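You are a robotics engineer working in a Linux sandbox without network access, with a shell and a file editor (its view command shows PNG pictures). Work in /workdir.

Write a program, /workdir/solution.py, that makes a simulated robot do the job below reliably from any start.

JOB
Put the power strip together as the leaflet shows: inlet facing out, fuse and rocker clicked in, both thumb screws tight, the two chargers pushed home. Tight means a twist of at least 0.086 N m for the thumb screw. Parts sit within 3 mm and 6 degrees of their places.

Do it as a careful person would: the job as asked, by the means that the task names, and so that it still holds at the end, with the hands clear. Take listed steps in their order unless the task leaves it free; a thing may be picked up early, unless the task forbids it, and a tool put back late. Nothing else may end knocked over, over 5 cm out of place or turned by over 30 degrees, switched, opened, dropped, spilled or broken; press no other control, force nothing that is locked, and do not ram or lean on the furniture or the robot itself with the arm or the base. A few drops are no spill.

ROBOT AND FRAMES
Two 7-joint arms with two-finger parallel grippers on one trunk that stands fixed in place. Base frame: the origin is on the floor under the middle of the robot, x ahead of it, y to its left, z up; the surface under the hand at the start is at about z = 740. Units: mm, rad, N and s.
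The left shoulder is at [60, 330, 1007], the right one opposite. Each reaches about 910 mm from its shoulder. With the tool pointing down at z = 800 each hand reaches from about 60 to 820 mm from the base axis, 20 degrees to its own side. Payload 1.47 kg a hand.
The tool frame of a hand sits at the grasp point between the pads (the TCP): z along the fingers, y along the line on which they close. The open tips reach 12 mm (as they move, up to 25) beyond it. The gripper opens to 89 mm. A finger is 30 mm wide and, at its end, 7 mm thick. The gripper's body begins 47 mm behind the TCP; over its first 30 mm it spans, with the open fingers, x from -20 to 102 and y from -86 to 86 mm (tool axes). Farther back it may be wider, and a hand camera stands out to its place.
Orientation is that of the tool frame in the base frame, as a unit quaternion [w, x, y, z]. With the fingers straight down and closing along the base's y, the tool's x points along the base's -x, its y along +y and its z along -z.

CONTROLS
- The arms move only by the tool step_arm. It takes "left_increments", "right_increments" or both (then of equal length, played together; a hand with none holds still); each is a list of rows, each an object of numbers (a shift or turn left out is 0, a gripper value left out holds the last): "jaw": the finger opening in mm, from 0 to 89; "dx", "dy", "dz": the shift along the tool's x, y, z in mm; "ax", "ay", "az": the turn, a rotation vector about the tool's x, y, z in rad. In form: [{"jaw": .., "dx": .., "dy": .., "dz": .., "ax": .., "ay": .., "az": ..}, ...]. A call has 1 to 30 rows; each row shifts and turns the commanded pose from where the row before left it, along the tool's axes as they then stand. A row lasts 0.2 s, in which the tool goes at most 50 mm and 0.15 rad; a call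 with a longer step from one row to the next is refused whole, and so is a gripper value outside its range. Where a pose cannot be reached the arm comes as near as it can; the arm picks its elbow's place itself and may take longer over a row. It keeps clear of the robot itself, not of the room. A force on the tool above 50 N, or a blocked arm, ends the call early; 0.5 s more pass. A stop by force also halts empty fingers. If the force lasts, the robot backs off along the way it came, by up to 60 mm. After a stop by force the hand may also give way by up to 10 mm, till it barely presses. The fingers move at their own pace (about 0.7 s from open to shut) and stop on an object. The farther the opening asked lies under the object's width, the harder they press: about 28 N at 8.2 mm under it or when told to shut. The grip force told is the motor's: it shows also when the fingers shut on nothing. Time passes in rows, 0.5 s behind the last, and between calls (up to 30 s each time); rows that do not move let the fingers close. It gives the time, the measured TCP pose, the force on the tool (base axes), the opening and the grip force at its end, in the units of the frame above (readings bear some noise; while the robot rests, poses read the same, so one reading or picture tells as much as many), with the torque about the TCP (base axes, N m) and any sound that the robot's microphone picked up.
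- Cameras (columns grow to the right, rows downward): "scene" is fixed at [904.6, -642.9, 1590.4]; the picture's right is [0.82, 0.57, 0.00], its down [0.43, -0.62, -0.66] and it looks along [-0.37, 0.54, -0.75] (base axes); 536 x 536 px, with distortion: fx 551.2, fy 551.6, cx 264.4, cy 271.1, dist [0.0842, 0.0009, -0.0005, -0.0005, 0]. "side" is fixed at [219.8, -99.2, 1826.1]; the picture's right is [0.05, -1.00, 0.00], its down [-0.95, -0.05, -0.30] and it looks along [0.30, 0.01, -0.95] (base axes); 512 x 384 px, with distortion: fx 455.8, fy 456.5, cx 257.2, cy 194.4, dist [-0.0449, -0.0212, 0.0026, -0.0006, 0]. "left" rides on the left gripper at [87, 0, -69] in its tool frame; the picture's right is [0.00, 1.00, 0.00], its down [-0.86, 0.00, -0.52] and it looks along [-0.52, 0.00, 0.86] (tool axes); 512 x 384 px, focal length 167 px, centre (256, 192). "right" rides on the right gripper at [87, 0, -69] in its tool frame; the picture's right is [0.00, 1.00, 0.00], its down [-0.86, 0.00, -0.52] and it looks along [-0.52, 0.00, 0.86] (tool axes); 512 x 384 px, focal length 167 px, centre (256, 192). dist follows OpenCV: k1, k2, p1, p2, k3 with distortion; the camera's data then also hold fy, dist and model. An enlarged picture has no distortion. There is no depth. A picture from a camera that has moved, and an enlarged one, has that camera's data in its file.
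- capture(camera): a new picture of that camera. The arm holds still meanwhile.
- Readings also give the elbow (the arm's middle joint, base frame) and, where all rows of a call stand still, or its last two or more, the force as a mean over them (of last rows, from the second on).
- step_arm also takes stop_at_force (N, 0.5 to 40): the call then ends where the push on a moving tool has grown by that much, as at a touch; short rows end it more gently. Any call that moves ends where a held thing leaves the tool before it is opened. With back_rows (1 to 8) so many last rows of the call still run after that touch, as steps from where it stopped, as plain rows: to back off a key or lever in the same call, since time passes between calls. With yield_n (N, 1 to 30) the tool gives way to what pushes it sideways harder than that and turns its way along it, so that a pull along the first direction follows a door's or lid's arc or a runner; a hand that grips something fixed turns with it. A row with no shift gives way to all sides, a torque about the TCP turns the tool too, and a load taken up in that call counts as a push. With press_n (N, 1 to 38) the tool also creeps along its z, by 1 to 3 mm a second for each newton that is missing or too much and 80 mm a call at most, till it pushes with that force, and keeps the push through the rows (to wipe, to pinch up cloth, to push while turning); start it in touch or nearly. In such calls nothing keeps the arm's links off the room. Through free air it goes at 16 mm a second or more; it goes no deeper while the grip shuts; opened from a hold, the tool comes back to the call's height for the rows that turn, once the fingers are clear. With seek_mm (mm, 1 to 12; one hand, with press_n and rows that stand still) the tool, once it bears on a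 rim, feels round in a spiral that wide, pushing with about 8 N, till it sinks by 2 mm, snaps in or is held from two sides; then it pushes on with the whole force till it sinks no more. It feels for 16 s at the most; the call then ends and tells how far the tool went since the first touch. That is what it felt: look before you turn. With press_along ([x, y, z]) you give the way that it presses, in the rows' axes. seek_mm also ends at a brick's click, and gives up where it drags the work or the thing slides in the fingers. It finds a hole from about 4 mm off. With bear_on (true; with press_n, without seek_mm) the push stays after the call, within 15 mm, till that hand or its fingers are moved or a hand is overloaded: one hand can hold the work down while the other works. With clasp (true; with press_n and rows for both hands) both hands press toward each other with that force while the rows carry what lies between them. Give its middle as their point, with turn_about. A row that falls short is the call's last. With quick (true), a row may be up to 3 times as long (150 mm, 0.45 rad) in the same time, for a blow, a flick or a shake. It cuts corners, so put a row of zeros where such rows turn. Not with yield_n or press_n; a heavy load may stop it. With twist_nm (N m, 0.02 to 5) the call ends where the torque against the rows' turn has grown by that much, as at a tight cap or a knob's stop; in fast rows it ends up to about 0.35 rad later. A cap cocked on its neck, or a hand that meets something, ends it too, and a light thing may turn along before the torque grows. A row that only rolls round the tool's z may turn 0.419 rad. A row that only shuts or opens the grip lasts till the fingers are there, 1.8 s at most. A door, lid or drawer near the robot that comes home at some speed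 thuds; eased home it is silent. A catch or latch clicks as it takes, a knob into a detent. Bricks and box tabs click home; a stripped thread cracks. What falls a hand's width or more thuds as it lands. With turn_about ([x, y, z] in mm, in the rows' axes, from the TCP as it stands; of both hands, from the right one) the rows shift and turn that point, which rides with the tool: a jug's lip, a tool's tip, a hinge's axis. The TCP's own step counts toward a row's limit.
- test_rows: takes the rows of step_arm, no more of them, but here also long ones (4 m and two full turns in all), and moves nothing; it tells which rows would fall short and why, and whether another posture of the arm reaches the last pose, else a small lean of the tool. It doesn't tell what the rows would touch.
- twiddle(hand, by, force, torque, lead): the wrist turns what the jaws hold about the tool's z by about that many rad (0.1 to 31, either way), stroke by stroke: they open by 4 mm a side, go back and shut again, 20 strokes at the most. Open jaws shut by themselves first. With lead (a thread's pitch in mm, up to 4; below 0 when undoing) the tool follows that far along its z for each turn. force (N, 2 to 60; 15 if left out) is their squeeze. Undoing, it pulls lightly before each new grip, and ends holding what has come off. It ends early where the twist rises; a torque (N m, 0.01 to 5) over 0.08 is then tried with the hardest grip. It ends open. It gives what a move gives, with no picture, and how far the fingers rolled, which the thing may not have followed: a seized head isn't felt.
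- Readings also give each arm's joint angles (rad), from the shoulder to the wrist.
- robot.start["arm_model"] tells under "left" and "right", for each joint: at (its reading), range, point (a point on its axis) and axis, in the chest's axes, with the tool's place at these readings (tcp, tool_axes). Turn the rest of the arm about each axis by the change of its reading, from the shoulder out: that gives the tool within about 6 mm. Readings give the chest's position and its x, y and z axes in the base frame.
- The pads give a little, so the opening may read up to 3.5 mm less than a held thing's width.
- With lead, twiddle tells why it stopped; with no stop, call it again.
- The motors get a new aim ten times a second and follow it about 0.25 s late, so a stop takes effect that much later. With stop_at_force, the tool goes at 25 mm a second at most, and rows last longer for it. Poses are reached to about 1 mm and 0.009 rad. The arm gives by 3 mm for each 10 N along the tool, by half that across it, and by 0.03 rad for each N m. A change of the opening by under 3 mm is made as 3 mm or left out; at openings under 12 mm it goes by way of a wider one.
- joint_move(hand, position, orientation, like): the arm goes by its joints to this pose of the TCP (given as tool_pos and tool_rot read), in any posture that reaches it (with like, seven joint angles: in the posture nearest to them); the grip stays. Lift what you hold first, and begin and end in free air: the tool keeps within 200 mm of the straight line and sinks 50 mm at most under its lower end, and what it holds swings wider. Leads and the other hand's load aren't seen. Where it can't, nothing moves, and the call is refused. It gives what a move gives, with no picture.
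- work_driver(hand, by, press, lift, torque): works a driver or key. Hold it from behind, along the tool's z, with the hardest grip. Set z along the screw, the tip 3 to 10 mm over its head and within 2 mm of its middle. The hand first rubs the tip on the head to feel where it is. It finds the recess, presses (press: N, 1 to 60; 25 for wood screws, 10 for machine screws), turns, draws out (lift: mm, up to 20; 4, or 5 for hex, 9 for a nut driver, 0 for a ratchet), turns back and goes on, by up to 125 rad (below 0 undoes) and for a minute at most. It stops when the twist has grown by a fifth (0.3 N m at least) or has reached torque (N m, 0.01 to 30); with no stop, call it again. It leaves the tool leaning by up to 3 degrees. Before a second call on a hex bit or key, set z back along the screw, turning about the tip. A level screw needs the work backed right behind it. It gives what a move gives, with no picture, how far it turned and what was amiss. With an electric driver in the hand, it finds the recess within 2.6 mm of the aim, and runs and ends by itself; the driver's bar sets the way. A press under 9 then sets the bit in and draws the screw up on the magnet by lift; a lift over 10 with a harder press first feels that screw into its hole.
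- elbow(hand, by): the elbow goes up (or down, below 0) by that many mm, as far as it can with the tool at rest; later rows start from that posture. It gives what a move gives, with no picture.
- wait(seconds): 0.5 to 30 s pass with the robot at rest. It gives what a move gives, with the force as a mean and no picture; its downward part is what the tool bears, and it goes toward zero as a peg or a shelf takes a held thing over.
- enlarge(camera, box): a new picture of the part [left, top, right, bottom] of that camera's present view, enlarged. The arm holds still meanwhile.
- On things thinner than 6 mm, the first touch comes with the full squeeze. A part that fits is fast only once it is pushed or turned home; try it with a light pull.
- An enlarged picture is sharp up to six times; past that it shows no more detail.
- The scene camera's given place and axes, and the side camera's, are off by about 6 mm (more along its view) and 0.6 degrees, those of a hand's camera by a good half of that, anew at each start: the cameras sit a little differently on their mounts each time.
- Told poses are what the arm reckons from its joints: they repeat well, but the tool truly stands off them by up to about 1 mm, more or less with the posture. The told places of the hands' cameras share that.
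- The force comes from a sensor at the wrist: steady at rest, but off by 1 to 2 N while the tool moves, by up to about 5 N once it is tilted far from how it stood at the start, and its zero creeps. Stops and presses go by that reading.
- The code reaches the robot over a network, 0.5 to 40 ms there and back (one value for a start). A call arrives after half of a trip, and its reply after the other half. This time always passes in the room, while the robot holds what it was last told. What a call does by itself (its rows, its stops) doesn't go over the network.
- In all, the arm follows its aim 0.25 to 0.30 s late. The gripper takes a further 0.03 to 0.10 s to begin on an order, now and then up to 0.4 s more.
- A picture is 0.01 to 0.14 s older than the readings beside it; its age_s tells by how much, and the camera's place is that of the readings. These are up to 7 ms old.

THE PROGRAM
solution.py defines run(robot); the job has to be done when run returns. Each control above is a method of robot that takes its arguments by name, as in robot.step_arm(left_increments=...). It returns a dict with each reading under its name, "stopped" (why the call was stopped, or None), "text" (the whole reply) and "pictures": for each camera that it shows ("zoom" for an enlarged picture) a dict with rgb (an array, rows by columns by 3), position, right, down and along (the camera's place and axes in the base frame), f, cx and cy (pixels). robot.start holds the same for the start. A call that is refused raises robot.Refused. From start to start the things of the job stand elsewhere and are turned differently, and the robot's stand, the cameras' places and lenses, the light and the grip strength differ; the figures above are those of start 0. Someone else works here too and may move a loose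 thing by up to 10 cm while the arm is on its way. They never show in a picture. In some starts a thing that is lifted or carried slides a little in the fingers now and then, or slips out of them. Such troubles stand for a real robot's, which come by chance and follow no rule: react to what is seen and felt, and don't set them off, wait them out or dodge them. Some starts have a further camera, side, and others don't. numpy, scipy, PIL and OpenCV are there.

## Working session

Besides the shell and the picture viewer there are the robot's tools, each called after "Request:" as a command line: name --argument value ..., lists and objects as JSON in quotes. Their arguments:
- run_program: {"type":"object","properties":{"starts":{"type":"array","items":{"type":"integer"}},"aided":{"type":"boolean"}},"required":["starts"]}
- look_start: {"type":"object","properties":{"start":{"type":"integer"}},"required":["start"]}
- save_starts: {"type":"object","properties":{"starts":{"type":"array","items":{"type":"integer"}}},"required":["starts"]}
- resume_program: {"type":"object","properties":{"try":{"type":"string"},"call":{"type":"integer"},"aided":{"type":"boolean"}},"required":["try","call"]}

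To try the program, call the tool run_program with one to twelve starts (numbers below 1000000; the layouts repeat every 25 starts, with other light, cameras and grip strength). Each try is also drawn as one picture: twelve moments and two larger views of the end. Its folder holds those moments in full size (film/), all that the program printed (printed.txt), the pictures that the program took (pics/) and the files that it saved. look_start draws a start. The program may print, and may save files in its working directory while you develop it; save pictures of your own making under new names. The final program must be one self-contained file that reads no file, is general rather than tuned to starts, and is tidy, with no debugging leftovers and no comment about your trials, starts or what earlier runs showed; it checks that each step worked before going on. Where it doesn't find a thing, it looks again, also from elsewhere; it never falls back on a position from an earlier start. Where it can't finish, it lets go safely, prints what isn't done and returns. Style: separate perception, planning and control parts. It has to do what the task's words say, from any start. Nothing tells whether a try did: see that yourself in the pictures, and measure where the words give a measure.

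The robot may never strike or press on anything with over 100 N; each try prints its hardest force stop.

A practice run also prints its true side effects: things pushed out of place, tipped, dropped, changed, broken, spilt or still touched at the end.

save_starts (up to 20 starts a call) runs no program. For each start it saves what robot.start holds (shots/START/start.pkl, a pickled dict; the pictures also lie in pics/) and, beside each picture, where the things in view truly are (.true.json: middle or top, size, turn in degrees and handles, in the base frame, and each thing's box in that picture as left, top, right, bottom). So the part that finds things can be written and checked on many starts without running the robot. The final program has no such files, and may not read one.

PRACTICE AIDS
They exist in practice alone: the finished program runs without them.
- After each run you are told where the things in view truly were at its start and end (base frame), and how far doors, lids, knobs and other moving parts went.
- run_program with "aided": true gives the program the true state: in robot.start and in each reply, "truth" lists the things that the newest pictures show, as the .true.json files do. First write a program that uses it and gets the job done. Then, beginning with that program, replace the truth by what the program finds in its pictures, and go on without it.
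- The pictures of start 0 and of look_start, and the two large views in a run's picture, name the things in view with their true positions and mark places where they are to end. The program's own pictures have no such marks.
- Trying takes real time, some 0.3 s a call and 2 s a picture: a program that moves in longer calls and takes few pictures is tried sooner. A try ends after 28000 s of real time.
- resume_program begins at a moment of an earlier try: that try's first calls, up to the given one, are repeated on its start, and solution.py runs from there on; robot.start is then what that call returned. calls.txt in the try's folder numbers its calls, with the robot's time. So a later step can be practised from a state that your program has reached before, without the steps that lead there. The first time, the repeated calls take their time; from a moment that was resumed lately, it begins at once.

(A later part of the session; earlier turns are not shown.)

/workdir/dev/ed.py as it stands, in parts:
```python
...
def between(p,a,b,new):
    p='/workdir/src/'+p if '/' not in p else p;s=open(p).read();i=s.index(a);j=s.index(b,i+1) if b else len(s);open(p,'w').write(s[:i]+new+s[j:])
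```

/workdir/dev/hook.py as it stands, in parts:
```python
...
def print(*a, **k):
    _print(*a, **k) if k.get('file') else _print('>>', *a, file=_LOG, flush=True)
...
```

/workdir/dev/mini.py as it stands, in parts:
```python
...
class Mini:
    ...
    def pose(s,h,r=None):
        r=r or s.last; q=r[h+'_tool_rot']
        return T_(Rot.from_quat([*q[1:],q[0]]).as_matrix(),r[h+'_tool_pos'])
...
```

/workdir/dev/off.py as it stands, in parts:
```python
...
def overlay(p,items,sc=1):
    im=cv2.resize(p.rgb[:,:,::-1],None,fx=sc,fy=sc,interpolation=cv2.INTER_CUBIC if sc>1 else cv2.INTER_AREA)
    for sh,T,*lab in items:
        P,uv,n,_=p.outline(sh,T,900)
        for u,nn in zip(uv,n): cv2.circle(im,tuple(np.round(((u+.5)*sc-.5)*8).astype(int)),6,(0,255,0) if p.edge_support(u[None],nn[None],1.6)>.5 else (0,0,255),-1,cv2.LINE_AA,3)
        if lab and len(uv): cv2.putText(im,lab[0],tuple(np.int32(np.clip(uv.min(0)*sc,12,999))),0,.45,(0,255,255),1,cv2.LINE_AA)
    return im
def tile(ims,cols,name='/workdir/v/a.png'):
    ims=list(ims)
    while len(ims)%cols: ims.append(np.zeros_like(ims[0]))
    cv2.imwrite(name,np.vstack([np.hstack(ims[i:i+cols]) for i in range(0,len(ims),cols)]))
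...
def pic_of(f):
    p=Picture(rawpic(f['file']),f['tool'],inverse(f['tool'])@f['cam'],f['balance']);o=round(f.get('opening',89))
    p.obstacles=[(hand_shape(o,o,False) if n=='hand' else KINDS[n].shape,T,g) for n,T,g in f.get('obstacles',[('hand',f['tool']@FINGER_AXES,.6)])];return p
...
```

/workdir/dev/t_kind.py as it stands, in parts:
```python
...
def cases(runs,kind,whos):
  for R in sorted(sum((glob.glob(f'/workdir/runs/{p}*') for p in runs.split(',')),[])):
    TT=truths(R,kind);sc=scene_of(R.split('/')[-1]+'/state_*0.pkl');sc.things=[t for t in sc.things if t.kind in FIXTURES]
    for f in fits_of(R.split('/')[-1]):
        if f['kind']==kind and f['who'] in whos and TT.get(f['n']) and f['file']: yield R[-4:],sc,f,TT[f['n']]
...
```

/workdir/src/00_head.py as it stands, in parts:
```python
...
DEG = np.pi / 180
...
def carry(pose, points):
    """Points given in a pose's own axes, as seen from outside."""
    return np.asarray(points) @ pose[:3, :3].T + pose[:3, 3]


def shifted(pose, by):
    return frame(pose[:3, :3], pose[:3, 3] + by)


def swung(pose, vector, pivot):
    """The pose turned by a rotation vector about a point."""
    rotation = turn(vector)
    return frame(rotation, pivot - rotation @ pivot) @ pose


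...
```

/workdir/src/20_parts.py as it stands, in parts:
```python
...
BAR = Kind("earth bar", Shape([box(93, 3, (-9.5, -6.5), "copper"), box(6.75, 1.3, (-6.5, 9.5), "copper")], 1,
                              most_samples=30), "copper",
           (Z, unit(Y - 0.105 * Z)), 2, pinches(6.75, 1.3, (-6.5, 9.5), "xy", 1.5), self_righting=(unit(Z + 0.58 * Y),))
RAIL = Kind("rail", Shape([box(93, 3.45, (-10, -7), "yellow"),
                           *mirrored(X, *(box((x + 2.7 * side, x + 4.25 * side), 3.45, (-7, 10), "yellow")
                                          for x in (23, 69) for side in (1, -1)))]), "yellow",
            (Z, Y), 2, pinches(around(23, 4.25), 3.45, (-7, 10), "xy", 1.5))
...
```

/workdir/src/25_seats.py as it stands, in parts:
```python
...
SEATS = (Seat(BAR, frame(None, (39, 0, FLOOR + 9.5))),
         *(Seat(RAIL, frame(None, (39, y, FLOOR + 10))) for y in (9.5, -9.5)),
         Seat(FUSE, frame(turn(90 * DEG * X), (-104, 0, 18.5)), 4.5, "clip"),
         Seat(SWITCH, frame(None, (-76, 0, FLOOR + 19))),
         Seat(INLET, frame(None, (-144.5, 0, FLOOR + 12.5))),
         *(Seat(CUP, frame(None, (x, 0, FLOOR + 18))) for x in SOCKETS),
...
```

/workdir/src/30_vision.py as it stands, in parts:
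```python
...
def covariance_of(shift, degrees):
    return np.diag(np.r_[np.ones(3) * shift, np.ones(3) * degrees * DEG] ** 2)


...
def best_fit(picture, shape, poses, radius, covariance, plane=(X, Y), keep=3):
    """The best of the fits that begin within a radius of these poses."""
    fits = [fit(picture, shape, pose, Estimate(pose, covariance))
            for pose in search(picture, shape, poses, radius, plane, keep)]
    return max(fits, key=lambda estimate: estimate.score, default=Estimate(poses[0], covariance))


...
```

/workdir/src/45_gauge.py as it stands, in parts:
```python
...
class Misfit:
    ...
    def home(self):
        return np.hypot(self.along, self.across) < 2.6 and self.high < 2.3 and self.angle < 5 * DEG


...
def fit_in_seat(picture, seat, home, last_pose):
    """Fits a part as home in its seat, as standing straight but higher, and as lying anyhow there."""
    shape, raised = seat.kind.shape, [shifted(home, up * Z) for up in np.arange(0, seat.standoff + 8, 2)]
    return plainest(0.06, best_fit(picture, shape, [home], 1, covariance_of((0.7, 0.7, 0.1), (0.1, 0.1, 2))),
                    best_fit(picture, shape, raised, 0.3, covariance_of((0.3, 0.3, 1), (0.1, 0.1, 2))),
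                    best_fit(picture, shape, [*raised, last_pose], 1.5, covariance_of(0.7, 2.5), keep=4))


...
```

```bash
cd /workdir && cat src/60_plan.py; cat dev/t_study.py; cat dev/hook.py
```

```text
LEAST_PLAY = 5
STOP_COST = 1.5
PAD_HALF_WIDTH, PAD_INSET = 15, 1.5


@dataclass
class Grip:
    """The tool's pose in a part's axes, the part's width between the pads, and how poor the hold is."""
    tool: np.ndarray
    width: float
    cost: float

    def opening(self, play=LEAST_PLAY):
        return max(self.width + play, 12)


def grips_on_pinch(kind, pinch, axis):
    """Grips on two opposite faces: from all round, shallow and deep, and with the pads' middles or their sides."""
    middle, half = (pinch.low + pinch.high) / 2, (pinch.high - pinch.low) / 2
    across, width = np.eye(3)[axis], 2 * half[axis]
    face = np.array(list(itertools.product(*([0] if i == axis else spread(-half[i], half[i], 1) for i in range(3)))))
    hand = hand_shape(round(width) + 2, round(width) + LEAST_PLAY)
    approaches = [*turns(across, np.arange(24) * 15 * DEG) @ np.roll(across, 1),
                  *(-up for up in kind.rests if up @ across == 0 and np.abs(up).max() < 1)]
    for ahead, flip in itertools.product(approaches, (1,) if kind.symmetry == ROUND and axis < 2 else (1, -1)):
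        axes = np.array([np.cross(flip * across, ahead), flip * across, ahead]).T
        sideways, _, deep = (face @ axes).T
        for reach, slide in itertools.product((3, 5, 7, 9, 12, 15, 18, 22, 26), (0, 6, -6, 11, -11, 14, -14)):
            tip = deep.min() + reach
            inset = np.minimum(PAD_HALF_WIDTH - np.abs(sideways - slide), tip - PAD_INSET - deep)
            touched = face[inset > 0]
            tool = frame(axes, middle + axes @ (slide, 0, tip - fingertip(width)))
            if len(touched) > 3 and hand.gap_to(carry(inverse(tool @ FINGER_AXES), kind.shape.points), 1) > 0.3:
                lever = length(np.cross(touched.mean(0) + middle, across))
                cost = (2.5 + 0.1 * lever) / length(touched.std(0)) + 2 / inset.max() + 0.025 * abs(slide)
                yield Grip(tool, width, cost)


class Grips:
    """Grips, with their tool poses, their costs and the corners of their hands as arrays."""

    def __init__(self, grips):
        self.each = grips
        self.tools, self.costs = np.array([grip.tool for grip in grips]), np.float32([grip.cost for grip in grips])
        self.outlines = np.array([carry(grip.tool, hand_outline(grip.width, grip.opening())) for grip in grips])


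@lru_cache(maxsize=None)
def grips_of(kind):
    return Grips([replace(grip, cost=grip.cost + drawback) for pinch, axis, drawback in kind.pinches
                  for grip in grips_on_pinch(kind, pinch, axis) if grip.cost < 4])


@dataclass
class Hold:
    """A part's pose and the posture of the arm that holds it there."""
    part: np.ndarray
    joints: np.ndarray


@dataclass
class Transfer:
    """One carry of a part: which hand takes it how, where from and where to, and the cost of its whole route."""
    hand: str
    grip: Grip
    source: Hold
    target: Hold
    cost: float
    final: bool


class Placement:
    """A part at a pose, and what it costs either hand to hold it there by each grip.

    The costs begin as estimates and are worked out in full only for the grips that come into question."""
    ALLOWANCE = 0.4

    def __init__(self, room, kind, pose, grips, in_seat=False):
        self.room, self.grips, self.joints = room, grips, {}
        twins = pose @ kind.twins
        self.twins = twins[(np.abs(twins[:, 2, :3] @ grips.tools[:, :3, 1].T) < 0.55).any(1)]
        tools = self.twins[:, None] @ grips.tools
        lean, cant = np.arccos(np.clip(-tools[..., 2, 2], -1, 1)), np.abs(tools[..., 2, 1])
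        height = (grips.outlines @ self.twins[:, 2, :3].T).min(1).T + pose[2, 3] - TABLE
        fit = (height > 0.1) & (lean < 92 * DEG) & (cant < 0.55) & (in_seat * grips.costs < MAKESHIFT)
        costs = np.where(fit, grips.costs / 2, np.inf) + room.misgivings(tools)
        costs += (1.0 if in_seat else 0.6) * lean ** 2 + 3 * cant + 0.6 / np.clip(height, 1, 4)
        flanges = tools[..., :3, 3] - WRIST_TO_TCP[2] * tools[..., :3, 2]
        self.costs = self.ALLOWANCE + np.float32([
            costs + np.interp(length(flanges - SHOULDERS[hand]), (660, 725), (0, 0.3), right=np.inf) for hand in HANDS])
        self.lowest = self.costs.min(1, initial=np.inf)

    def work_out(self, hand, twin, index):
        grip = self.grips.each[index]
        tool = self.twins[twin] @ grip.tool
        gap, joints, cost = self.room.gap(tool, grip.width, grip.opening()), None, np.inf
        if gap > 0.2:
            joints, cost = self.room.working_posture(HANDS[hand], tool)
        else:
            self.costs[:, twin, index] = np.inf
        self.joints[hand, twin, index] = joints
        self.costs[hand, twin, index] += cost + closeness(gap) - self.ALLOWANCE
        self.lowest[:, index] = self.costs[:, :, index].min(1)

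    def hold(self, hand, index):
        """The cheapest way for a hand to hold the part by a grip, or None if its cost had to be worked out first."""
        key = hand, self.costs[hand, :, index].argmin(), index
        return Hold(self.twins[key[1]], self.joints[key]) if key in self.joints else self.work_out(*key)


def closeness(gap):
    """The cost of passing things so closely."""
    return 2.5 / (gap + 0.3) - 0.39


def cheapest_route(source, stops, targets, limit):
    """The first carry of the cheapest route to one of the targets, by way of any of the stops."""
    nodes = [source, *targets, *stops]
    lowest = np.array([node.lowest.ravel() for node in nodes])
    links = np.array([(row + lowest).min(1) for row in lowest], float)
    while targets:
        costs, before = dijkstra(links + STOP_COST, indices=0, return_predecessors=True)
        route = [1 + costs[1:1 + len(targets)].argmin()]
        if costs[route[0]] - STOP_COST >= limit:
            break
        while route[0]:
            route.insert(0, before[route[0]])
        keys = [(node, *divmod((lowest[a] + lowest[b]).argmin(), len(source.grips.each)))
                for a, b in itertools.pairwise(route) for node in (a, b)]
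        changed = next((node for node, hand, index in [keys[-1], *keys] if not nodes[node].hold(hand, index)), None)
        if changed is None:
            _, hand, index = keys[0]
            return Transfer(HANDS[hand], source.grips.each[index], source.hold(hand, index),
                            nodes[route[1]].hold(hand, index), costs[route[-1]] - STOP_COST, len(route) == 2)
        lowest[changed] = nodes[changed].lowest.ravel()
        links[changed] = links[:, changed] = (lowest[changed] + lowest).min(1)
    return None


def bare_spots(room, outline, drawbacks=None):
    """Places on the table for the middle of an outline, the best first: with room around it, and close to it."""
    places, middle = room.places[::4, ::4][room.elbow_room[::4, ::4] > 25], outline.mean(0)[:2]
    space = np.minimum(room.elbow_room[room.cells(places[:, None] + outline[:, :2] - middle)].min(1), 55)
    costs = drawbacks(places) if drawbacks else 0.1 * length(places - middle)
    costs = costs + sum(30 * (length(places - tool[:2, 3]) < 50) for tool in room.scene.setbacks)
    return places[np.argsort(costs - space + 1e3 * (space < 15))]


def table_stops(room, kind, near, grips):
    """Free places to put a part down, in each way that it can lie: close to a point, and where both hands reach."""
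    def reaches(places):
        return np.array([length(places - SHOULDERS[hand][:2]) for hand in HANDS])

    wishes = (lambda places: 0.1 * np.abs(reaches(places).min(0) - 480) + 0.03 * length(places - near[:2]),
              lambda places: 0.15 * np.maximum(reaches(places).max(0), 560))
    stops = []
    for up, yaw in itertools.product(kind.rests + kind.self_righting, np.arange(12) * 30 * DEG):
        if abs(up[2]) < 1 or yaw < 1.99 * np.pi / kind.symmetry:
            rotation = turn(yaw * Z) @ turn(aligning(up, Z))
            outline = kind.shape.points[some_of(len(kind.shape.points), 80)] @ rotation.T
            for place in {tuple(bare_spots(room, outline, wish)[0] - outline.mean(0)[:2]) for wish in wishes}:
                stops.append(Placement(room, kind, resting(kind, rotation, place, TABLE), grips))
    return stops


def plan_transfer(scene, thing, goal=None):
    """The next carry that brings a part toward a goal pose or, if there is none, out of the way."""
    room, kind, grips = Room(scene, [thing]), thing.kind, grips_of(thing.kind)
    source = Placement(room, kind, thing.pose, grips)
    if goal is None:
        aside = cheapest_route(source, [], table_stops(room, kind, thing.position, grips), 40)
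        return aside and replace(aside, final=False)
    targets = [Placement(room, kind, goal, grips, in_seat=True)]
    direct = cheapest_route(source, [], targets, 9)
    if direct and direct.cost < 5:
        return direct
    stops = table_stops(room, kind, thing.position, grips)
    return cheapest_route(source, stops, targets, direct.cost if direct else 40) or direct


def best_hold(placements, hand, limit):
    """The best hold at one of these placements for a hand that has its part already, and so only one grip."""
    key = HANDS.index(hand), 0
    while (best := min(placements, key=lambda placement: placement.lowest[key])).lowest[key] < limit:
        if hold := best.hold(*key):
            return hold
    return None


def revise_transfer(scene, held, transfer, goal):
    """The carry as it can still be made if the part has come to sit otherwise in the fingers, or None."""
    room, kind, grip = Room(scene, [held.thing]), held.thing.kind, replace(transfer.grip, tool=inverse(held.pose))
    tips = corners_of(box(16, grip.width / 2, around(fingertip(grip.width), 1), ""))
    if length(carry(grip.tool, tips) - carry(transfer.grip.tool, tips)).max() < 2:
        return transfer
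    grips = Grips([replace(grip, cost=0)])
    for pose, limit in ((goal, 9 if transfer.final else 3), (transfer.target.part, 9)):
        if pose is not None and (hold := best_hold([Placement(room, kind, pose, grips)], transfer.hand, limit)):
            return replace(transfer, grip=grip, target=hold, final=pose is goal)
    hold = best_hold(table_stops(room, kind, held.thing.position, grips), transfer.hand, 9)
    return hold and replace(transfer, grip=grip, target=hold, final=False)


def plan_fetch(scene, things, goal):
    """The thing to take next and its carry: the handiest of these things, or else one that lies in their way."""
    gaps = {other: min(other.distance_to(thing.position) for thing in things)
            for other in scene.things if other.loose and other not in things}
    neighbours = sorted((other for other in gaps if gaps[other] < 65), key=gaps.get)
    for candidates, aim in [(things, goal), *(([other], None) for other in neighbours[:2])]:
        plans = [(thing, transfer) for thing in candidates if (transfer := plan_transfer(scene, thing, aim))]
        if plans:
            return min(plans, key=lambda plan: plan[1].cost)
    return None, None


def plan_touch(room, busy_hand, spot, opening, most_lean, yaws=12):
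    """The hand, the tool's pose and the posture for bringing the fingertips down on a spot.

    The fingers close along the spot's y, or one of so many directions spread evenly from there."""
    options, point = [], spot[:3, 3]
    for hand, lean, yaw in itertools.product(HANDS, np.arange(0, most_lean + 0.01, 5 * DEG), np.arange(yaws) / yaws):
        rotation = turn((2 * np.pi * yaw + heading(spot[:3, 0])) * Z) @ FINGERS_DOWN
        axis = unit(np.cross(Z, SHOULDERS[hand] - point))
        rotation = turn(lean * max([*rotation.T, *-rotation.T], key=axis.dot)) @ rotation
        tips = hand_outline(opening, opening) @ rotation.T
        tool = frame(rotation, point - tips[tips[:, 2] < tips[:, 2].min() + 0.5].mean(0))
        joints, cost = room.working_posture(hand, tool)
        cost += 4 * lean + 20 * abs(rotation[2, 0]) + 0.3 * (hand != busy_hand) + room.misgivings(tool)
        if cost < np.inf:
            options.append((cost + closeness(room.gap(tool, opening, opening)), hand, tool, joints))
    return min(options, key=lambda option: option[0])[1:] if options else None
exec(open('/workdir/dev/off.py').read())
def go(run,ns,tr,K=None):
    F={f['n']:f for f in fits_of(run) if f['n'] in ns};P=[pic_of(F[n]) for n in ns];K=KINDS[F[ns[0]]['kind']];t=time.time()
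    S=search_views(P,K.shape,attitudes(K,F[ns[0]]['pose']),30);t1=time.time()-t
    E=[fit_views(P,K.shape,s) for s in S];o=np.argsort([-e.score for e in E])
    print(run,ns,'true',tr,f'{t1:.0f}+{time.time()-t-t1:.0f}s');last=None;k=0
    for i in o:
        e=E[i]
        if last is None or length(offset(nearest_twin(K,e.pose,last),last)*[1,1,1,20,20,20])>6: print('  ',i,e.pose[:3,3],round(heading(e.pose[:3,0])/DEG),round(np.arccos(e.pose[2,2])/DEG),f'e{e.edges:.2f} c{e.colour:.2f} seen{e.seen:.2f}');k+=1
        last=E[o[0]].pose
        if k==2: break
if __name__=='__main__':
  if sys.argv[1]=='a':
    go('024*1443',[214,235,268],'569 -121 762 91 67');go('024*1443',[248,317,299],'same');go('024*1436',[196,307,318],'675 48 746 81 115');go('024*1436',[309,338,382],'same')
  else: go('024*1440',[852,858,861],'682 -92 808 167 5');go('024*1440',[306,528,827],'627 64 763 -160 100')

# ---------------------------------------------------------------- dev hooks (never in the final file)
import pickle, time, base64, zlib, traceback, sys
np.set_printoptions(precision=2, suppress=True, linewidth=200)
_LOG = open('log.txt', 'w'); _N = dict(call=0, pic=0, fit=0); _FITS = []
def log(*a): print(*a, file=_LOG, flush=True)
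_print = print
def print(*a, **k):
    _print(*a, **k) if k.get('file') else _print('>>', *a, file=_LOG, flush=True)
_TR = {}
def _truth(r):
    T = r.get('truth') or []
    for t in (T.get('things', []) if isinstance(T, dict) else T):
        try:
            v = np.array([*(t.get('centre') or t.get('top')), t.get('yaw') or 0, t.get('tilt') or 0], float); old = _TR.setdefault(t['name'], [])
            if all(np.abs(v - o)[:3].max() > 0.9 or np.abs(v - o)[3:].max() > 4 for o in old):
                old.append(v)
                if 0 in _N or 'FIRST' in globals(): log('  TRUE', t['name'], v)
        except Exception as e:
            if 'err' not in _TR: _TR['err'] = 1; log('truth?', e, t)
class Spy:
    def __init__(s, r): s.r = r; s.start = r.start; s.Refused = r.Refused; s.last = r.start
    def __getattr__(s, name):
        f = getattr(s.r, name)
        def g(**k):
            try: r = f(**k)
            except s.Refused as e: log('  REFUSED', name, e); raise
            _N['call'] += 1
            if name == 'enlarge':
                _N['pic'] += 1; r['pictures']['zoom']['n'] = _N['call']; _truth(r); return r
            h = k.get('hand') or ('left' if 'left_increments' in k else 'right'); s.last = r
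            rows = k.get(h + '_increments', []); opt = {a: (np.round(b, 2).tolist()) for a, b in k.items() if 'increments' not in a and a not in ('hand', 'position', 'orientation', 'like')}
            extra = [l for l in r['text'].split('\n') if l and not l.startswith(('left_', 'right_', 'time_s', 'chest')) and 'joints allow' not in l and 'stops so far' not in l]
            extra = [l.split('; the commanded')[0].replace('the force on the tool changed by as much as was asked', 'force') for l in extra]
            log(f"  #{_N['call']} t{r['time_s']:.1f} {name[:4]} {h[0]} n{len(rows)} j{rows[0].get('jaw','') if rows else ''}", opt or '', np.array(r[h + '_tool_pos']), 'F', np.array(r[h + '_contact_force']), 'w', r[h + '_grip_width'], r[h + '_finger_force'],
                ('dq %.2f' % np.abs(np.array(k['like']) - r[h + '_joint angles']).max()) if 'like' in k else '', *extra)
            return r
        return g
_pf = Camera.picture_from
def _picture_from(s, raw):
    p = _pf(s, raw); p.n = raw.get('n'); p.hand = s.arm.hand; return p
Camera.picture_from = _picture_from
KINDS = {k.name: k for k in [*COUNTS, LEAFLET]}; _SH = {id(k.shape): k.name for k in KINDS.values()}
def _overlay(p, shape, T, lab):
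    im = p.rgb[:, :, ::-1].copy(); P, uv, n, _ = p.outline(shape, T, 900)
    for u, nn in zip(uv, n): cv2.circle(im, tuple(np.round(u * 8).astype(int)), 7, (0, 255, 0) if p.edge_support(u[None], nn[None], 1.6) > .5 else (0, 0, 255), -1, cv2.LINE_AA, 3)
    cv2.putText(im, lab, (3, 16), 0, .55, (0, 255, 255), 1, cv2.LINE_AA); return im
def _note(who, p, shape, start, e, more=''):
    d = offset(e.pose, start); name = _SH.get(id(shape), '?')
    if 'held' in who: d = np.kron(np.eye(2), p.tool[:3, :3]).T @ d
    log(f'  fit#{p.n} {who} {name} e{e.edges:.2f} c{e.colour:.2f} seen{e.seen:.2f} d', d[:3], d[3:] / DEG, 'at', e.pose[:3, 3], more)
    cv2.imwrite(f'f{p.n:04d}_{who}.jpg', _overlay(p, shape, e.pose, f'{p.n} {who} {e.edges:.2f} {e.colour:.2f}'), [1, 92])
    _FITS.append(dict(n=p.n, who=who, kind=name, start=start, pose=e.pose, tool=p.tool, cam=p.pose, balance=p.balance, hand=p.hand, edges=e.edges, colour=e.colour, opening=_W.arm.opening,
                      obstacles=[(_SH.get(id(a), 'hand'), b, c) for a, b, c in p.obstacles]))
_bf = best_fit; _pl = plainest
def best_fit(p, shape, poses, *a, **k):
    e = _bf(p, shape, poses, *a, **k); who = sys._getframe(1).f_code.co_name; e.src = (p, shape, poses[0])
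    if who == 'locate_seat': _note('locate', p, shape, poses[0], e)
    return e
def plainest(m, *es):
    e = _pl(m, *es); who = sys._getframe(1).f_code.co_name
    if who != 'refit': _note(who.replace('fit_held', 'held').replace('fit_in_seat', 'inspect'), *es[0].src, e, '/'.join(f'{a.edges:.2f}' for a in es))
    return e
_rf = Scene.refit
def _refit(s, p, kind, pose):
    e = _rf(s, p, kind, pose); who = sys._getframe(2).f_code.co_name
    if who != '_id2': _note('rescan' if who == 'scan' else 'follow', p, kind.shape, pose, e)
    return e
Scene.refit = _refit
_pt = plan_transfer
def plan_transfer(room, thing, *a, **k):
    t = time.time(); p = _pt(room, thing, *a, **k); ln = lambda T: round(np.arccos(np.clip(-T[2, 2], -1, 1)) / DEG)
    log(f' plan {thing.kind.name}', thing.position, f'{time.time()-t:.1f}s', p and (p.hand, 'w', float(p.grip.width), 'lean', ln(p.source.part @ p.grip.tool), ln(p.target.part @ p.grip.tool), 'cost', round(float(p.cost), 2), p.final, inverse(p.grip.tool)[:3, 3]))
    return p
def save_state(w, tag):
    st = dict(things=[(t.kind.name, t.pose, t.score, t.seat and SEATS.index(t.seat)) for t in w.scene.things], scene={k: v for k, v in vars(w.scene).items() if k not in ('things', 'last_places')}, tag=tag, hand=w.arm.hand, call=_N['call'],
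              arms={h: (a.aim, {k: v for k, v in vars(a.camera).items() if k not in ('robot', 'arm')}) for h, a in w.arms.items()})
    pickle.dump(st, open(f'state_{tag}.pkl', 'wb')); log(f'== state {tag} call {_N["call"]} cpu {time.process_time():.0f}')
def load_state(w, blob):
    st = pickle.loads(zlib.decompress(base64.b64decode(blob))); vars(w.scene).update(st['scene']); w.arm = w.arms[st['hand']]; _N['call'] = st['call']
    w.scene.things = [Thing(KINDS[n], p, s, None if d is None else SEATS[d]) for n, p, s, d in st['things']]
    global FIRST; FIRST = st.get('tag')
    for h, (aim, cam) in st['arms'].items(): w.arms[h].aim = aim; vars(w.arms[h].camera).update(cam)
_wi = Assembler.__init__
def _init(s, r):
    global _W
    _W = s; _wi(s, r)
Assembler.__init__ = _init
_do = Assembler.fill
def _do2(s, seat):
    i = [a is seat for a in SEATS].index(True); k = _N[i] = _N.get(i, -1) + 1; save_state(s, f'{i}' + 'abcdefghijklmnopqrstuvwxyz'[k % 26] * (k > 0)); log('STEP', i, seat.kind.name)
    if i == 0 and not k:
        for h, a in s.arms.items(): log('mount', h, offset(a.camera.in_tool, CAMERA_IN_TOOL) / [1, 1, 1, DEG, DEG, DEG], np.sqrt(np.diag(a.camera.doubt)) / [1, 1, 1, DEG, DEG, DEG])
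        log('table', s.scene.table_low, s.scene.table_high, [(t.kind.name[:6], *t.position.round().astype(int).tolist(), round(float(t.score), 2)) for t in s.scene.things])
    return _do(s, seat)
Assembler.fill = _do2
_ho = Handler.height_over
def _ho2(s, part):
    h = _ho(s, part)
    if sys._getframe(1).f_code.co_name == 'insert' and _N.get('h') != h: log('  high', round(h, 2))
    _N['h'] = h; return h
Handler.height_over = _ho2
_is = inspect_seat
def inspect_seat(*a):
    m = _is(*a); log('  misfit', m and np.array([m.along, m.across, m.high, m.angle / DEG])); return m
_id = Scene.identify
def _id2(s, cam, pic, kind, blob):
    e = _id(s, cam, pic, kind, blob); log(f'  ident#{_N["call"]} {kind.name} e{e.edges:.2f} c{e.colour:.2f} seen{e.seen:.2f} s{e.score:.2f}', e.pose[:3, 3].round(), e.pose[2, :3]); return e
Scene.identify = _id2
_fg = Scene.forget
def _fg2(s, t): log('  FORGET', t.kind.name, t.position.round(), sys._getframe(2).f_code.co_name); _fg(s, t)
Scene.forget = _fg2
_pr = Arm.press
def _pr2(s, *a):
    _pr(s, *a); log('  pressed', round(s.force[2]), 'high', round((s.pose - sys._getframe(1).f_locals['tool'])[2, 3], 1))
Arm.press = _pr2
_run = run
def main(robot): _run(robot)
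def run(robot):
    try: main(Spy(robot))
    except Exception: log(traceback.format_exc()); _print(traceback.format_exc()[-300:])
    pickle.dump(_FITS, open('fits.pkl', 'wb')); save_state(_W, 'end')
```

```bash
cd /workdir && cp -r src old/src_c6 && cat dev/ed.py dev/off.py dev/t_kind.py && sed -n '/^def viewpoint/,$p' src/50_reach.py
```

```text
def sub(p,a,b):
    p='/workdir/src/'+p if '/' not in p else p;s=open(p).read();assert s.count(a)==1,(p,s.count(a),a);open(p,'w').write(s.replace(a,b))
def between(p,a,b,new):
    p='/workdir/src/'+p if '/' not in p else p;s=open(p).read();i=s.index(a);j=s.index(b,i+1) if b else len(s);open(p,'w').write(s[:i]+new+s[j:])
# offline helpers: loads src/*, fake robot over the survey mosaics
import glob,pickle,time,sys,os
for _f in sorted(glob.glob('/workdir/src/*.py')): exec(compile(open(_f).read(),_f,'exec'))
exec(open('/workdir/dev/data.py').read())
from types import SimpleNamespace as NS
np.set_printoptions(precision=2,suppress=True,linewidth=200);cv2.setNumThreads(1)
def mosaic(fs):
    r=[rawpic(f) for f in fs];d=dict(r[0]);im=np.zeros((1518,2024,3),'u1')
    for t in r:
        x,y=round(d['cx']-t['cx']),round(d['cy']-t['cy']);im[y:y+384,x:x+512]=t['rgb']
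    d['rgb']=im;return d
def tool_of(raw): return frame(Rotation.from_matrix(np.array([raw["right"], raw["down"], raw["along"]]).T).as_matrix(),raw['position'])@inverse(CAMERA_IN_TOOL)
class Fake:
    def __init__(s,start):
        s.z=zooms(f'006_start{start}');s.cams={h:Camera(s,NS(hand=h,opening=88.8,pose=None)) for h in HANDS};s.n=0
    def calibrate(s):
        out=[]
        for h,i,w in(('right',68,33),('left',103,102)):
            c=s.cams[h];raw=rawpic(s.z[w]);c.arm.pose=tool_of(raw);c.learn_colours(c.picture_from(raw))
            raw=rawpic(s.z[i]);c.arm.pose=tool_of(raw);out.append(c.learn_place(c.picture_from(raw)))
        return out
    def at(s,k):
        i=17*k+(k>3);s.m=mosaic(s.z[i:i+16]);c=s.cams['right' if k<4 else 'left'];c.arm.pose=tool_of(s.m);return c
    def enlarge(s,camera,box):
        s.n+=1;m=s.m;z=512/(box[2]-box[0]);d=dict(m,f=m['f']*z/6,cx=(256-box[0])*z,cy=(192-box[1])*z);k=6/z
        im=cv2.GaussianBlur(m['rgb'],(0,0),.35*k) if k>1.5 else m['rgb']
        d['rgb']=cv2.warpAffine(im,np.array([[k,0,m['cx']-.5-k*(d['cx']-.5)],[0,k,m['cy']-.5-k*(d['cy']-.5)]]),(512,384),flags=cv2.INTER_LINEAR|cv2.WARP_INVERSE_MAP,borderValue=(128,64,128))
        return {'pictures':{'zoom':d}}
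def overlay(p,items,sc=1):
    im=cv2.resize(p.rgb[:,:,::-1],None,fx=sc,fy=sc,interpolation=cv2.INTER_CUBIC if sc>1 else cv2.INTER_AREA)
    for sh,T,*lab in items:
        P,uv,n,_=p.outline(sh,T,900)
        for u,nn in zip(uv,n): cv2.circle(im,tuple(np.round(((u+.5)*sc-.5)*8).astype(int)),6,(0,255,0) if p.edge_support(u[None],nn[None],1.6)>.5 else (0,0,255),-1,cv2.LINE_AA,3)
        if lab and len(uv): cv2.putText(im,lab[0],tuple(np.int32(np.clip(uv.min(0)*sc,12,999))),0,.45,(0,255,255),1,cv2.LINE_AA)
    return im
def tile(ims,cols,name='/workdir/v/a.png'):
    ims=list(ims)
    while len(ims)%cols: ims.append(np.zeros_like(ims[0]))
    cv2.imwrite(name,np.vstack([np.hstack(ims[i:i+cols]) for i in range(0,len(ims),cols)]))
KIND_OF={'copper earth bar':BAR,'brass contact rail':RAIL,'mains inlet':INLET,'switch block':SWITCH,'socket cup':CUP,'strip cover':COVER,'cartridge fuse':FUSE,'red rocker':ROCKER,'thumb screw':SCREW,'green charger':GREEN_CHARGER,'yellow charger':YELLOW_CHARGER}
KINDS={k.name:k for k in [*COUNTS,LEAFLET]}
def fits_of(run):
    R=glob.glob(f'/workdir/runs/{run}*')[0];F=pickle.load(open(R+'/fits.pkl','rb'));js=[(f,json.load(open(f[:-4]+'.json'))) for f in sorted(glob.glob(R+'/pics/*_zoom.png'),key=lambda f:int(f.split('/')[-1][:-9]))]
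    ns=[int(l.split()[0]) for l in open(R+'/calls.txt') if 'enlarge' in l][-len(js):];file=dict(zip(ns,[f for f,_ in js]))
    shift=ns[-1]-max(f['n'] for f in F) if not all(f['n'] in file for f in F) else 0
    for f in F: f['file']=file.get(f['n']+shift)
    return F
def pic_of(f):
    p=Picture(rawpic(f['file']),f['tool'],inverse(f['tool'])@f['cam'],f['balance']);o=round(f.get('opening',89))
    p.obstacles=[(hand_shape(o,o,False) if n=='hand' else KINDS[n].shape,T,g) for n,T,g in f.get('obstacles',[('hand',f['tool']@FINGER_AXES,.6)])];return p
def scene_of(path):
    st=pickle.load(open(glob.glob('/workdir/runs/'+path)[0],'rb'));sc=Scene();vars(sc).update(st['scene']);sc.things=[Thing(KINDS[n],p,s,None if d is None else SEATS[d]) for n,p,s,d in st['things']];return sc
def plan_view(sc,name='/workdir/v/a.png',extra=()):
    im=np.full((760,1300,3),60,'u1');px=lambda P:np.int32(np.c_[620-P[:,1],960-P[:,0]])
    col=dict(wood=(90,150,190),white=(230,230,230),copper=(40,90,220),yellow=(0,210,230),blue=(255,90,0),black=(0,0,0),grey=(150,140,140),red=(0,0,255),green=(0,200,0))
    for t in sorted(sc.things,key=lambda t:t.loose):
        for u in px(t.points): cv2.circle(im,tuple(map(int,u)),1,col[t.kind.colour],-1)
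    for P in extra:
        for u in px(P): cv2.circle(im,tuple(map(int,u)),1,(255,0,255),-1)
    a,b=px(np.array([sc.table_low,sc.table_high]));cv2.rectangle(im,tuple(map(int,a)),tuple(map(int,b)),(0,255,0),1)
    if name: cv2.imwrite(name,im)
    return im
# re-fit recorded pictures of one kind against the truth: t_kind.py RUNS KIND WHO
exec(open('/workdir/dev/off.py').read())
import re
NM={v.name:k for k,v in KIND_OF.items()}
def truths(R,kind):
    T=[];out={}
    for l in open(R+'/log.txt'):
        if m:=re.match(rf'  TRUE {NM[kind]} \[(.*)\]',l): T.append(np.array(m[1].split(),float))
        if m:=re.match(rf'  fit#(\d+) \w+ {kind} ',l): out[int(m[1])]=list(T)
    return out
def cases(runs,kind,whos):
  for R in sorted(sum((glob.glob(f'/workdir/runs/{p}*') for p in runs.split(',')),[])):
    TT=truths(R,kind);sc=scene_of(R.split('/')[-1]+'/state_*0.pkl');sc.things=[t for t in sc.things if t.kind in FIXTURES]
    for f in fits_of(R.split('/')[-1]):
        if f['kind']==kind and f['who'] in whos and TT.get(f['n']) and f['file']: yield R[-4:],sc,f,TT[f['n']]
if __name__=='__main__':
  kind=sys.argv[2];K=KINDS[kind];E=[];t0=time.time()
  for run,sc,f,T in cases(sys.argv[1],kind,sys.argv[3].split(',')):
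    p=pic_of(f);t=T[-1] if COUNTS[K]==1 and length(T[-1][:3]-f['pose'][:3,3])<30 else min(T,key=lambda t:length(t[:3]-f['pose'][:3,3]))
    if f['who']=='held': e=fit_held(p,K.shape,f['start'])
    elif f['who']=='inspect': e=fit_in_seat(p,next(s for s in SEATS if s.kind is K),f['start'],f['start'])
    else: e=sc.refit(p,K,f['start'])
    err=lambda P:(length(P[:3,3]-t[:3]),abs(np.arccos(np.clip(P[2,2],-1,1))/DEG-t[4]))
    a,b=err(f['pose']),err(e.pose);E.append((*a,*b,e.edges,e.score))
    if b[0]>3.5 or b[1]>12: print(run,f['n'],f['who'],'was %.1f %.0f now %.1f %.0f'%(*a,*b),f'e{e.edges:.2f} c{e.colour:.2f} seen{e.seen:.2f} true tilt',t[4])
  E=np.array(E);ok=(E[:,2]<3.5)&(E[:,3]<12);print(len(E),'bad before',((E[:,0]>3.5)|(E[:,1]>12)).sum(),'now',(~ok).sum(),'mean',E[ok,:4].mean(0),'edges',np.percentile(E[ok,4],(0,10,50)),'score',np.percentile(E[ok,5],(0,10,50)),f'{time.time()-t0:.0f}s')
def viewpoint(room, hand, point, distance, yaw, slant):
    """A pose of the tool that has its camera look down on a point at a slant, or as nearly so as the arm reaches."""
    rotation = turn(yaw * Z) @ FINGERS_DOWN @ turn((10 * DEG - slant / 2) * Y)
    eye = point + distance * turn(yaw * Z) @ turn(slant * Y) @ Z
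    upright = frame(rotation, eye - rotation @ CAMERA_IN_TOOL[:3, 3])
    for lean in np.arange(0, 50, 7) * DEG:
        tool = swung(upright, lean * unit(np.cross(Z, SHOULDERS[hand] - point)), point)
        if not room.rise_needed(tool, hand_outline(0, WIDEST)) and room.posture(hand, tool)[1] < 1:
            return tool
    return None
```

```bash
cd /workdir && export OMP_NUM_THREADS=1 && time python3 dev/t_kind.py 019,022,024 'earth bar' inspect 2>&1 | tail -40
```

```text
1436 454 inspect was 5.6 51 now 9.4 44 e0.79 c0.33 seen1.00 true tilt 51.0
1436 522 inspect was 6.0 52 now 6.0 52 e0.69 c0.70 seen1.00 true tilt 52.0
1436 716 inspect was 6.7 90 now 6.8 90 e0.75 c0.70 seen1.00 true tilt 90.0
1436 823 inspect was 6.1 90 now 6.4 90 e0.58 c0.87 seen1.00 true tilt 90.0
1444 135 inspect was 1.2 0 now 4.3 0 e0.86 c0.63 seen1.00 true tilt 0.0
43 bad before 5 now 5 mean [1.27 0.03 1.15 0.84] edges [0.64 0.74 0.82] score [0.4  0.46 0.64] 13s
real	0m13.969s
user	0m13.434s
sys	0m0.193s
```

```bash
cd /workdir && export OMP_NUM_THREADS=1 && cat > /tmp/a.py <<'E'
exec(open('/workdir/dev/t_kind.py').read().split("if __name__")[0])
ims=[]
for run,sc,f,T in cases('024','earth bar',['inspect']):
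    if (run,f['n']) in (('1436',454),('1436',522),('1436',716),('1436',823),('1444',135),('1445',f['n'])) and len(ims)<6:
        p=pic_of(f);e=fit_in_seat(p,SEATS[0],f['start'],f['start']);im=overlay(p,[(BAR.shape,e.pose,f"{run} {f['n']} {e.edges:.2f} {e.colour:.2f}")]);ims.append(im)
tile(ims,3)
E
python3 /tmp/a.py
```

```text
(no output)
```

View /workdir/v/a.png

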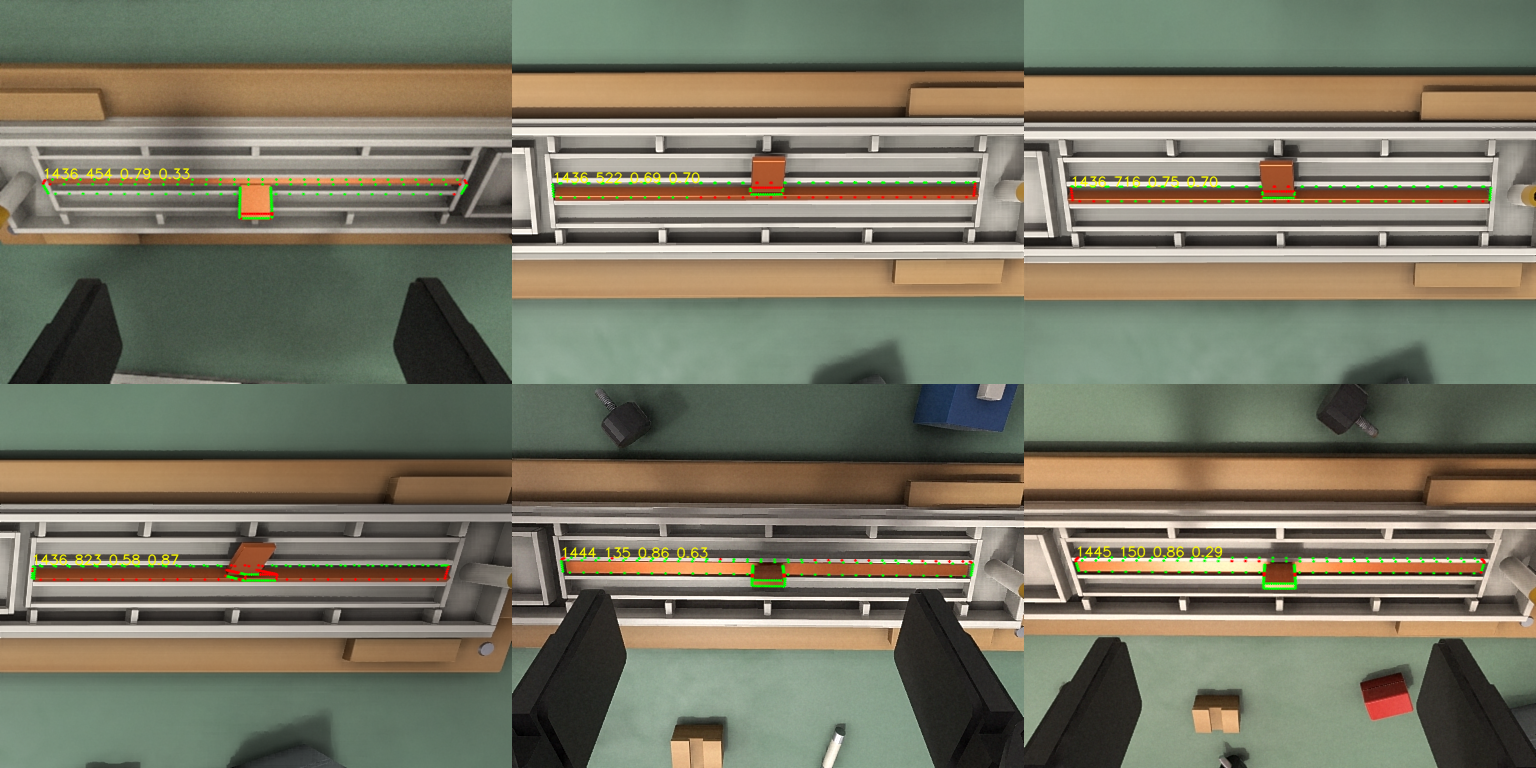

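```bash
cd /workdir && export OMP_NUM_THREADS=1 && cat > /tmp/e.py <<'E'
exec(open('/workdir/dev/ed.py').read())
between('45_gauge.py','def fit_in_seat','def inspect_seat','''def fit_in_seat(picture, seat, home, last_pose):
    """Fits a part as home in its seat, as standing straight but higher, and as lying anyhow or tipped over there."""
    shape, raised = seat.kind.shape, [shifted(home, up * Z) for up in np.arange(0, seat.standoff + 8, 2)]
    tipped = [swung(raised[1], way * roll * DEG * home[:3, 0], carry(raised[1], (shape.low[2] + 1.5) * Z))
              for way in (1, -1) for roll in (30, 50, 70, 90) if seat.kind in (BAR, RAIL)]
    anyhow = max((best_fit(picture, shape, poses, 2, covariance_of(0.7, 2.5), keep=4)
                  for poses in ([*raised, last_pose], tipped) if poses), key=lambda estimate: estimate.score)
    return plainest(0.06, best_fit(picture, shape, [home], 1, covariance_of((0.7, 0.7, 0.1), (0.1, 0.1, 2))),
                    best_fit(picture, shape, raised, 0.3, covariance_of((0.3, 0.3, 1), (0.1, 0.1, 2))), anyhow)


''')
E
python3 /tmp/e.py; cat > /tmp/a.py <<'E'
exec(open('/workdir/dev/t_kind.py').read().split("if __name__")[0])
_pl=plainest
def plainest(m,*es):
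    global ES; ES=es; return _pl(m,*es)
for run,sc,f,T in cases('019,022,024','earth bar',['inspect']):
    p=pic_of(f);e=fit_in_seat(p,SEATS[0],f['start'],f['start'])
    print(run,f['n'],T[-1][4],' | '.join(f"{'*' if a is e else ' '}{a.edges:.2f} {a.colour:.2f} {np.arccos(min(a.pose[2,2],1))/DEG:3.0f} {a.pose[2,3]-f['start'][2,3]:4.1f}" for a in ES))
E
python3 /tmp/a.py
```

```text
1401 212 0.0  0.66 0.40   0 -0.0 | *0.76 0.36   0  5.1 |  0.78 0.68  24  1.1
1402 146 0.0 *0.85 0.48   0 -0.0 |  0.88 0.47   0  2.3 |  0.79 0.60  36  0.3
1404 158 0.0 *0.82 0.99   0  0.0 |  0.87 0.98   0  6.6 |  0.86 0.97   2  4.3
1404 235 0.0 *0.73 0.73   0  0.0 |  0.75 0.75   0  0.4 |  0.84 0.76   3  1.0
1404 263 0.0 *0.75 0.75   0  0.0 |  0.76 0.75   0  0.2 |  0.84 0.78   3  1.0
1405 173 0.0 *0.71 0.48   0  0.0 |  0.71 0.48   0 -0.0 |  0.79 0.91  41  0.0
1405 178 0.0 *0.82 0.82   0  0.0 |  0.83 0.81   0  0.7 |  0.87 0.83   1  0.7
1405 311 0.0 *0.75 0.82   0 -0.0 |  0.76 0.82   0 -0.2 |  0.78 0.84   2  0.7
1406 175 0.0 *0.87 0.47   0 -0.0 |  0.87 0.46   0 -0.1 |  0.78 0.64  35  0.7
1406 231 0.0 *0.64 0.98   0  0.0 |  0.69 0.98   0  3.9 |  0.68 0.98   2  2.4
1406 278 0.0 *0.79 0.93   0  0.0 |  0.81 0.92   0  0.8 |  0.83 0.94   2  0.5
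1406 305 0.0 *0.80 0.87   0  0.0 |  0.82 0.84   0  0.8 |  0.85 0.90   2  0.7
1406 331 0.0 *0.79 0.91   0  0.0 |  0.80 0.90   0  0.7 |  0.81 0.96   2  0.4
1406 354 0.0 *0.82 0.92   0  0.0 |  0.82 0.91   0  0.7 |  0.84 0.95   2  0.4
1406 379 0.0 *0.80 0.91   0  0.0 |  0.82 0.91   0  0.3 |  0.84 0.95   2  0.6
1406 404 0.0 *0.80 0.90   0  0.0 |  0.81 0.89   0  1.2 |  0.82 0.94   2  0.5
1406 428 0.0 *0.78 0.92   0  0.0 |  0.80 0.91   0  0.9 |  0.82 0.93   2  1.2
1406 452 0.0 *0.79 0.93   0  0.0 |  0.80 0.91   0  0.7 |  0.81 0.94   2  0.4
1409 169 0.0 *0.77 0.99   0 -0.0 |  0.79 0.98   0  2.5 |  0.78 0.98   1  2.7
1412 175 0.0 *0.81 1.00   0 -0.0 |  0.86 0.98   0  1.9 |  0.84 0.98   1  2.2
1415 162 0.0 *0.77 0.99   0 -0.0 |  0.80 0.99   0  0.9 |  0.86 0.98   1  3.0
1417 160 0.0 *0.86 0.43   0 -0.0 |  0.86 0.44   0 -0.4 |  0.83 0.62  44 -0.6
1421 142 0.0 *0.86 0.50   0  0.0 |  0.86 0.50   0 -0.0 |  0.78 0.67  36  0.4
1424 158 0.0 *0.86 0.39   0 -0.0 |  0.86 0.39   0 -0.4 |  0.84 0.63  43 -0.7
1431 177 0.0 *0.88 0.36   0 -0.0 |  0.88 0.40   0 -0.4 |  0.77 0.53  36  0.8
1432 177 0.0 *0.87 0.96   0  0.0 |  0.88 0.96   0  2.2 |  0.87 0.96   2  0.5
1432 324 0.0 *0.75 0.89   0  0.0 |  0.78 0.88   0  1.5 |  0.84 0.86   3  1.9
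1433 164 0.0  0.70 0.53   0 -0.0 |  0.72 0.52   0  2.4 | *0.84 0.65  33  0.9
1433 222 0.0 *0.77 0.96   0 -0.0 |  0.78 0.97   0  1.3 |  0.78 0.95   2  0.0
1435 156 0.0 *0.84 0.42   0 -0.0 |  0.84 0.48   0  1.6 |  0.77 0.72  37  0.4
1436 454 51.0  0.65 0.31   0 -0.0 |  0.68 0.40   0  5.9 | *0.90 0.76  55 -1.7
1436 522 52.0 *0.69 0.70   0  0.0 |  0.72 0.69   0  3.8 |  0.78 0.93  56 -3.0
1436 716 90.0 *0.75 0.70   0  0.0 |  0.79 0.69   0  3.4 |  0.84 0.97  89 -5.5
1436 823 90.0  0.58 0.87   0 -0.0 |  0.64 0.87   0  5.6 | *0.78 0.91  52 -0.9
1438 167 0.0 *0.86 0.43   0 -0.0 |  0.86 0.43   0 -0.4 |  0.80 0.73  35  0.7
1439 153 0.0 *0.87 0.36   0 -0.0 |  0.87 0.36   0 -0.6 |  0.76 0.58  35  0.6
1440 174 0.0 *0.82 0.98   0  0.0 |  0.83 0.97   0  2.3 |  0.85 0.95   1  4.5
1444 135 0.0  0.79 0.63   0  0.0 | *0.86 0.63   0  3.1 |  0.83 0.74  32  1.5
1444 181 0.0 *0.71 0.55   0 -0.0 |  0.70 0.56   0 -0.2 |  0.68 0.52   1 -0.2
1445 150 0.0 *0.86 0.29   0 -0.0 |  0.86 0.29   0 -0.4 |  0.86 0.30   1 -0.2
1447 149 0.0 *0.85 0.42   0 -0.0 |  0.86 0.42   0  2.1 |  0.88 0.43   2  2.7
1448 161 0.0 *0.69 0.48   0  0.0 |  0.75 0.43   0  4.7 |  0.79 0.91  23  1.4
1448 166 0.0 *0.85 0.82   0 -0.0 |  0.86 0.83   0  1.8 |  0.89 0.84   1  0.0
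```

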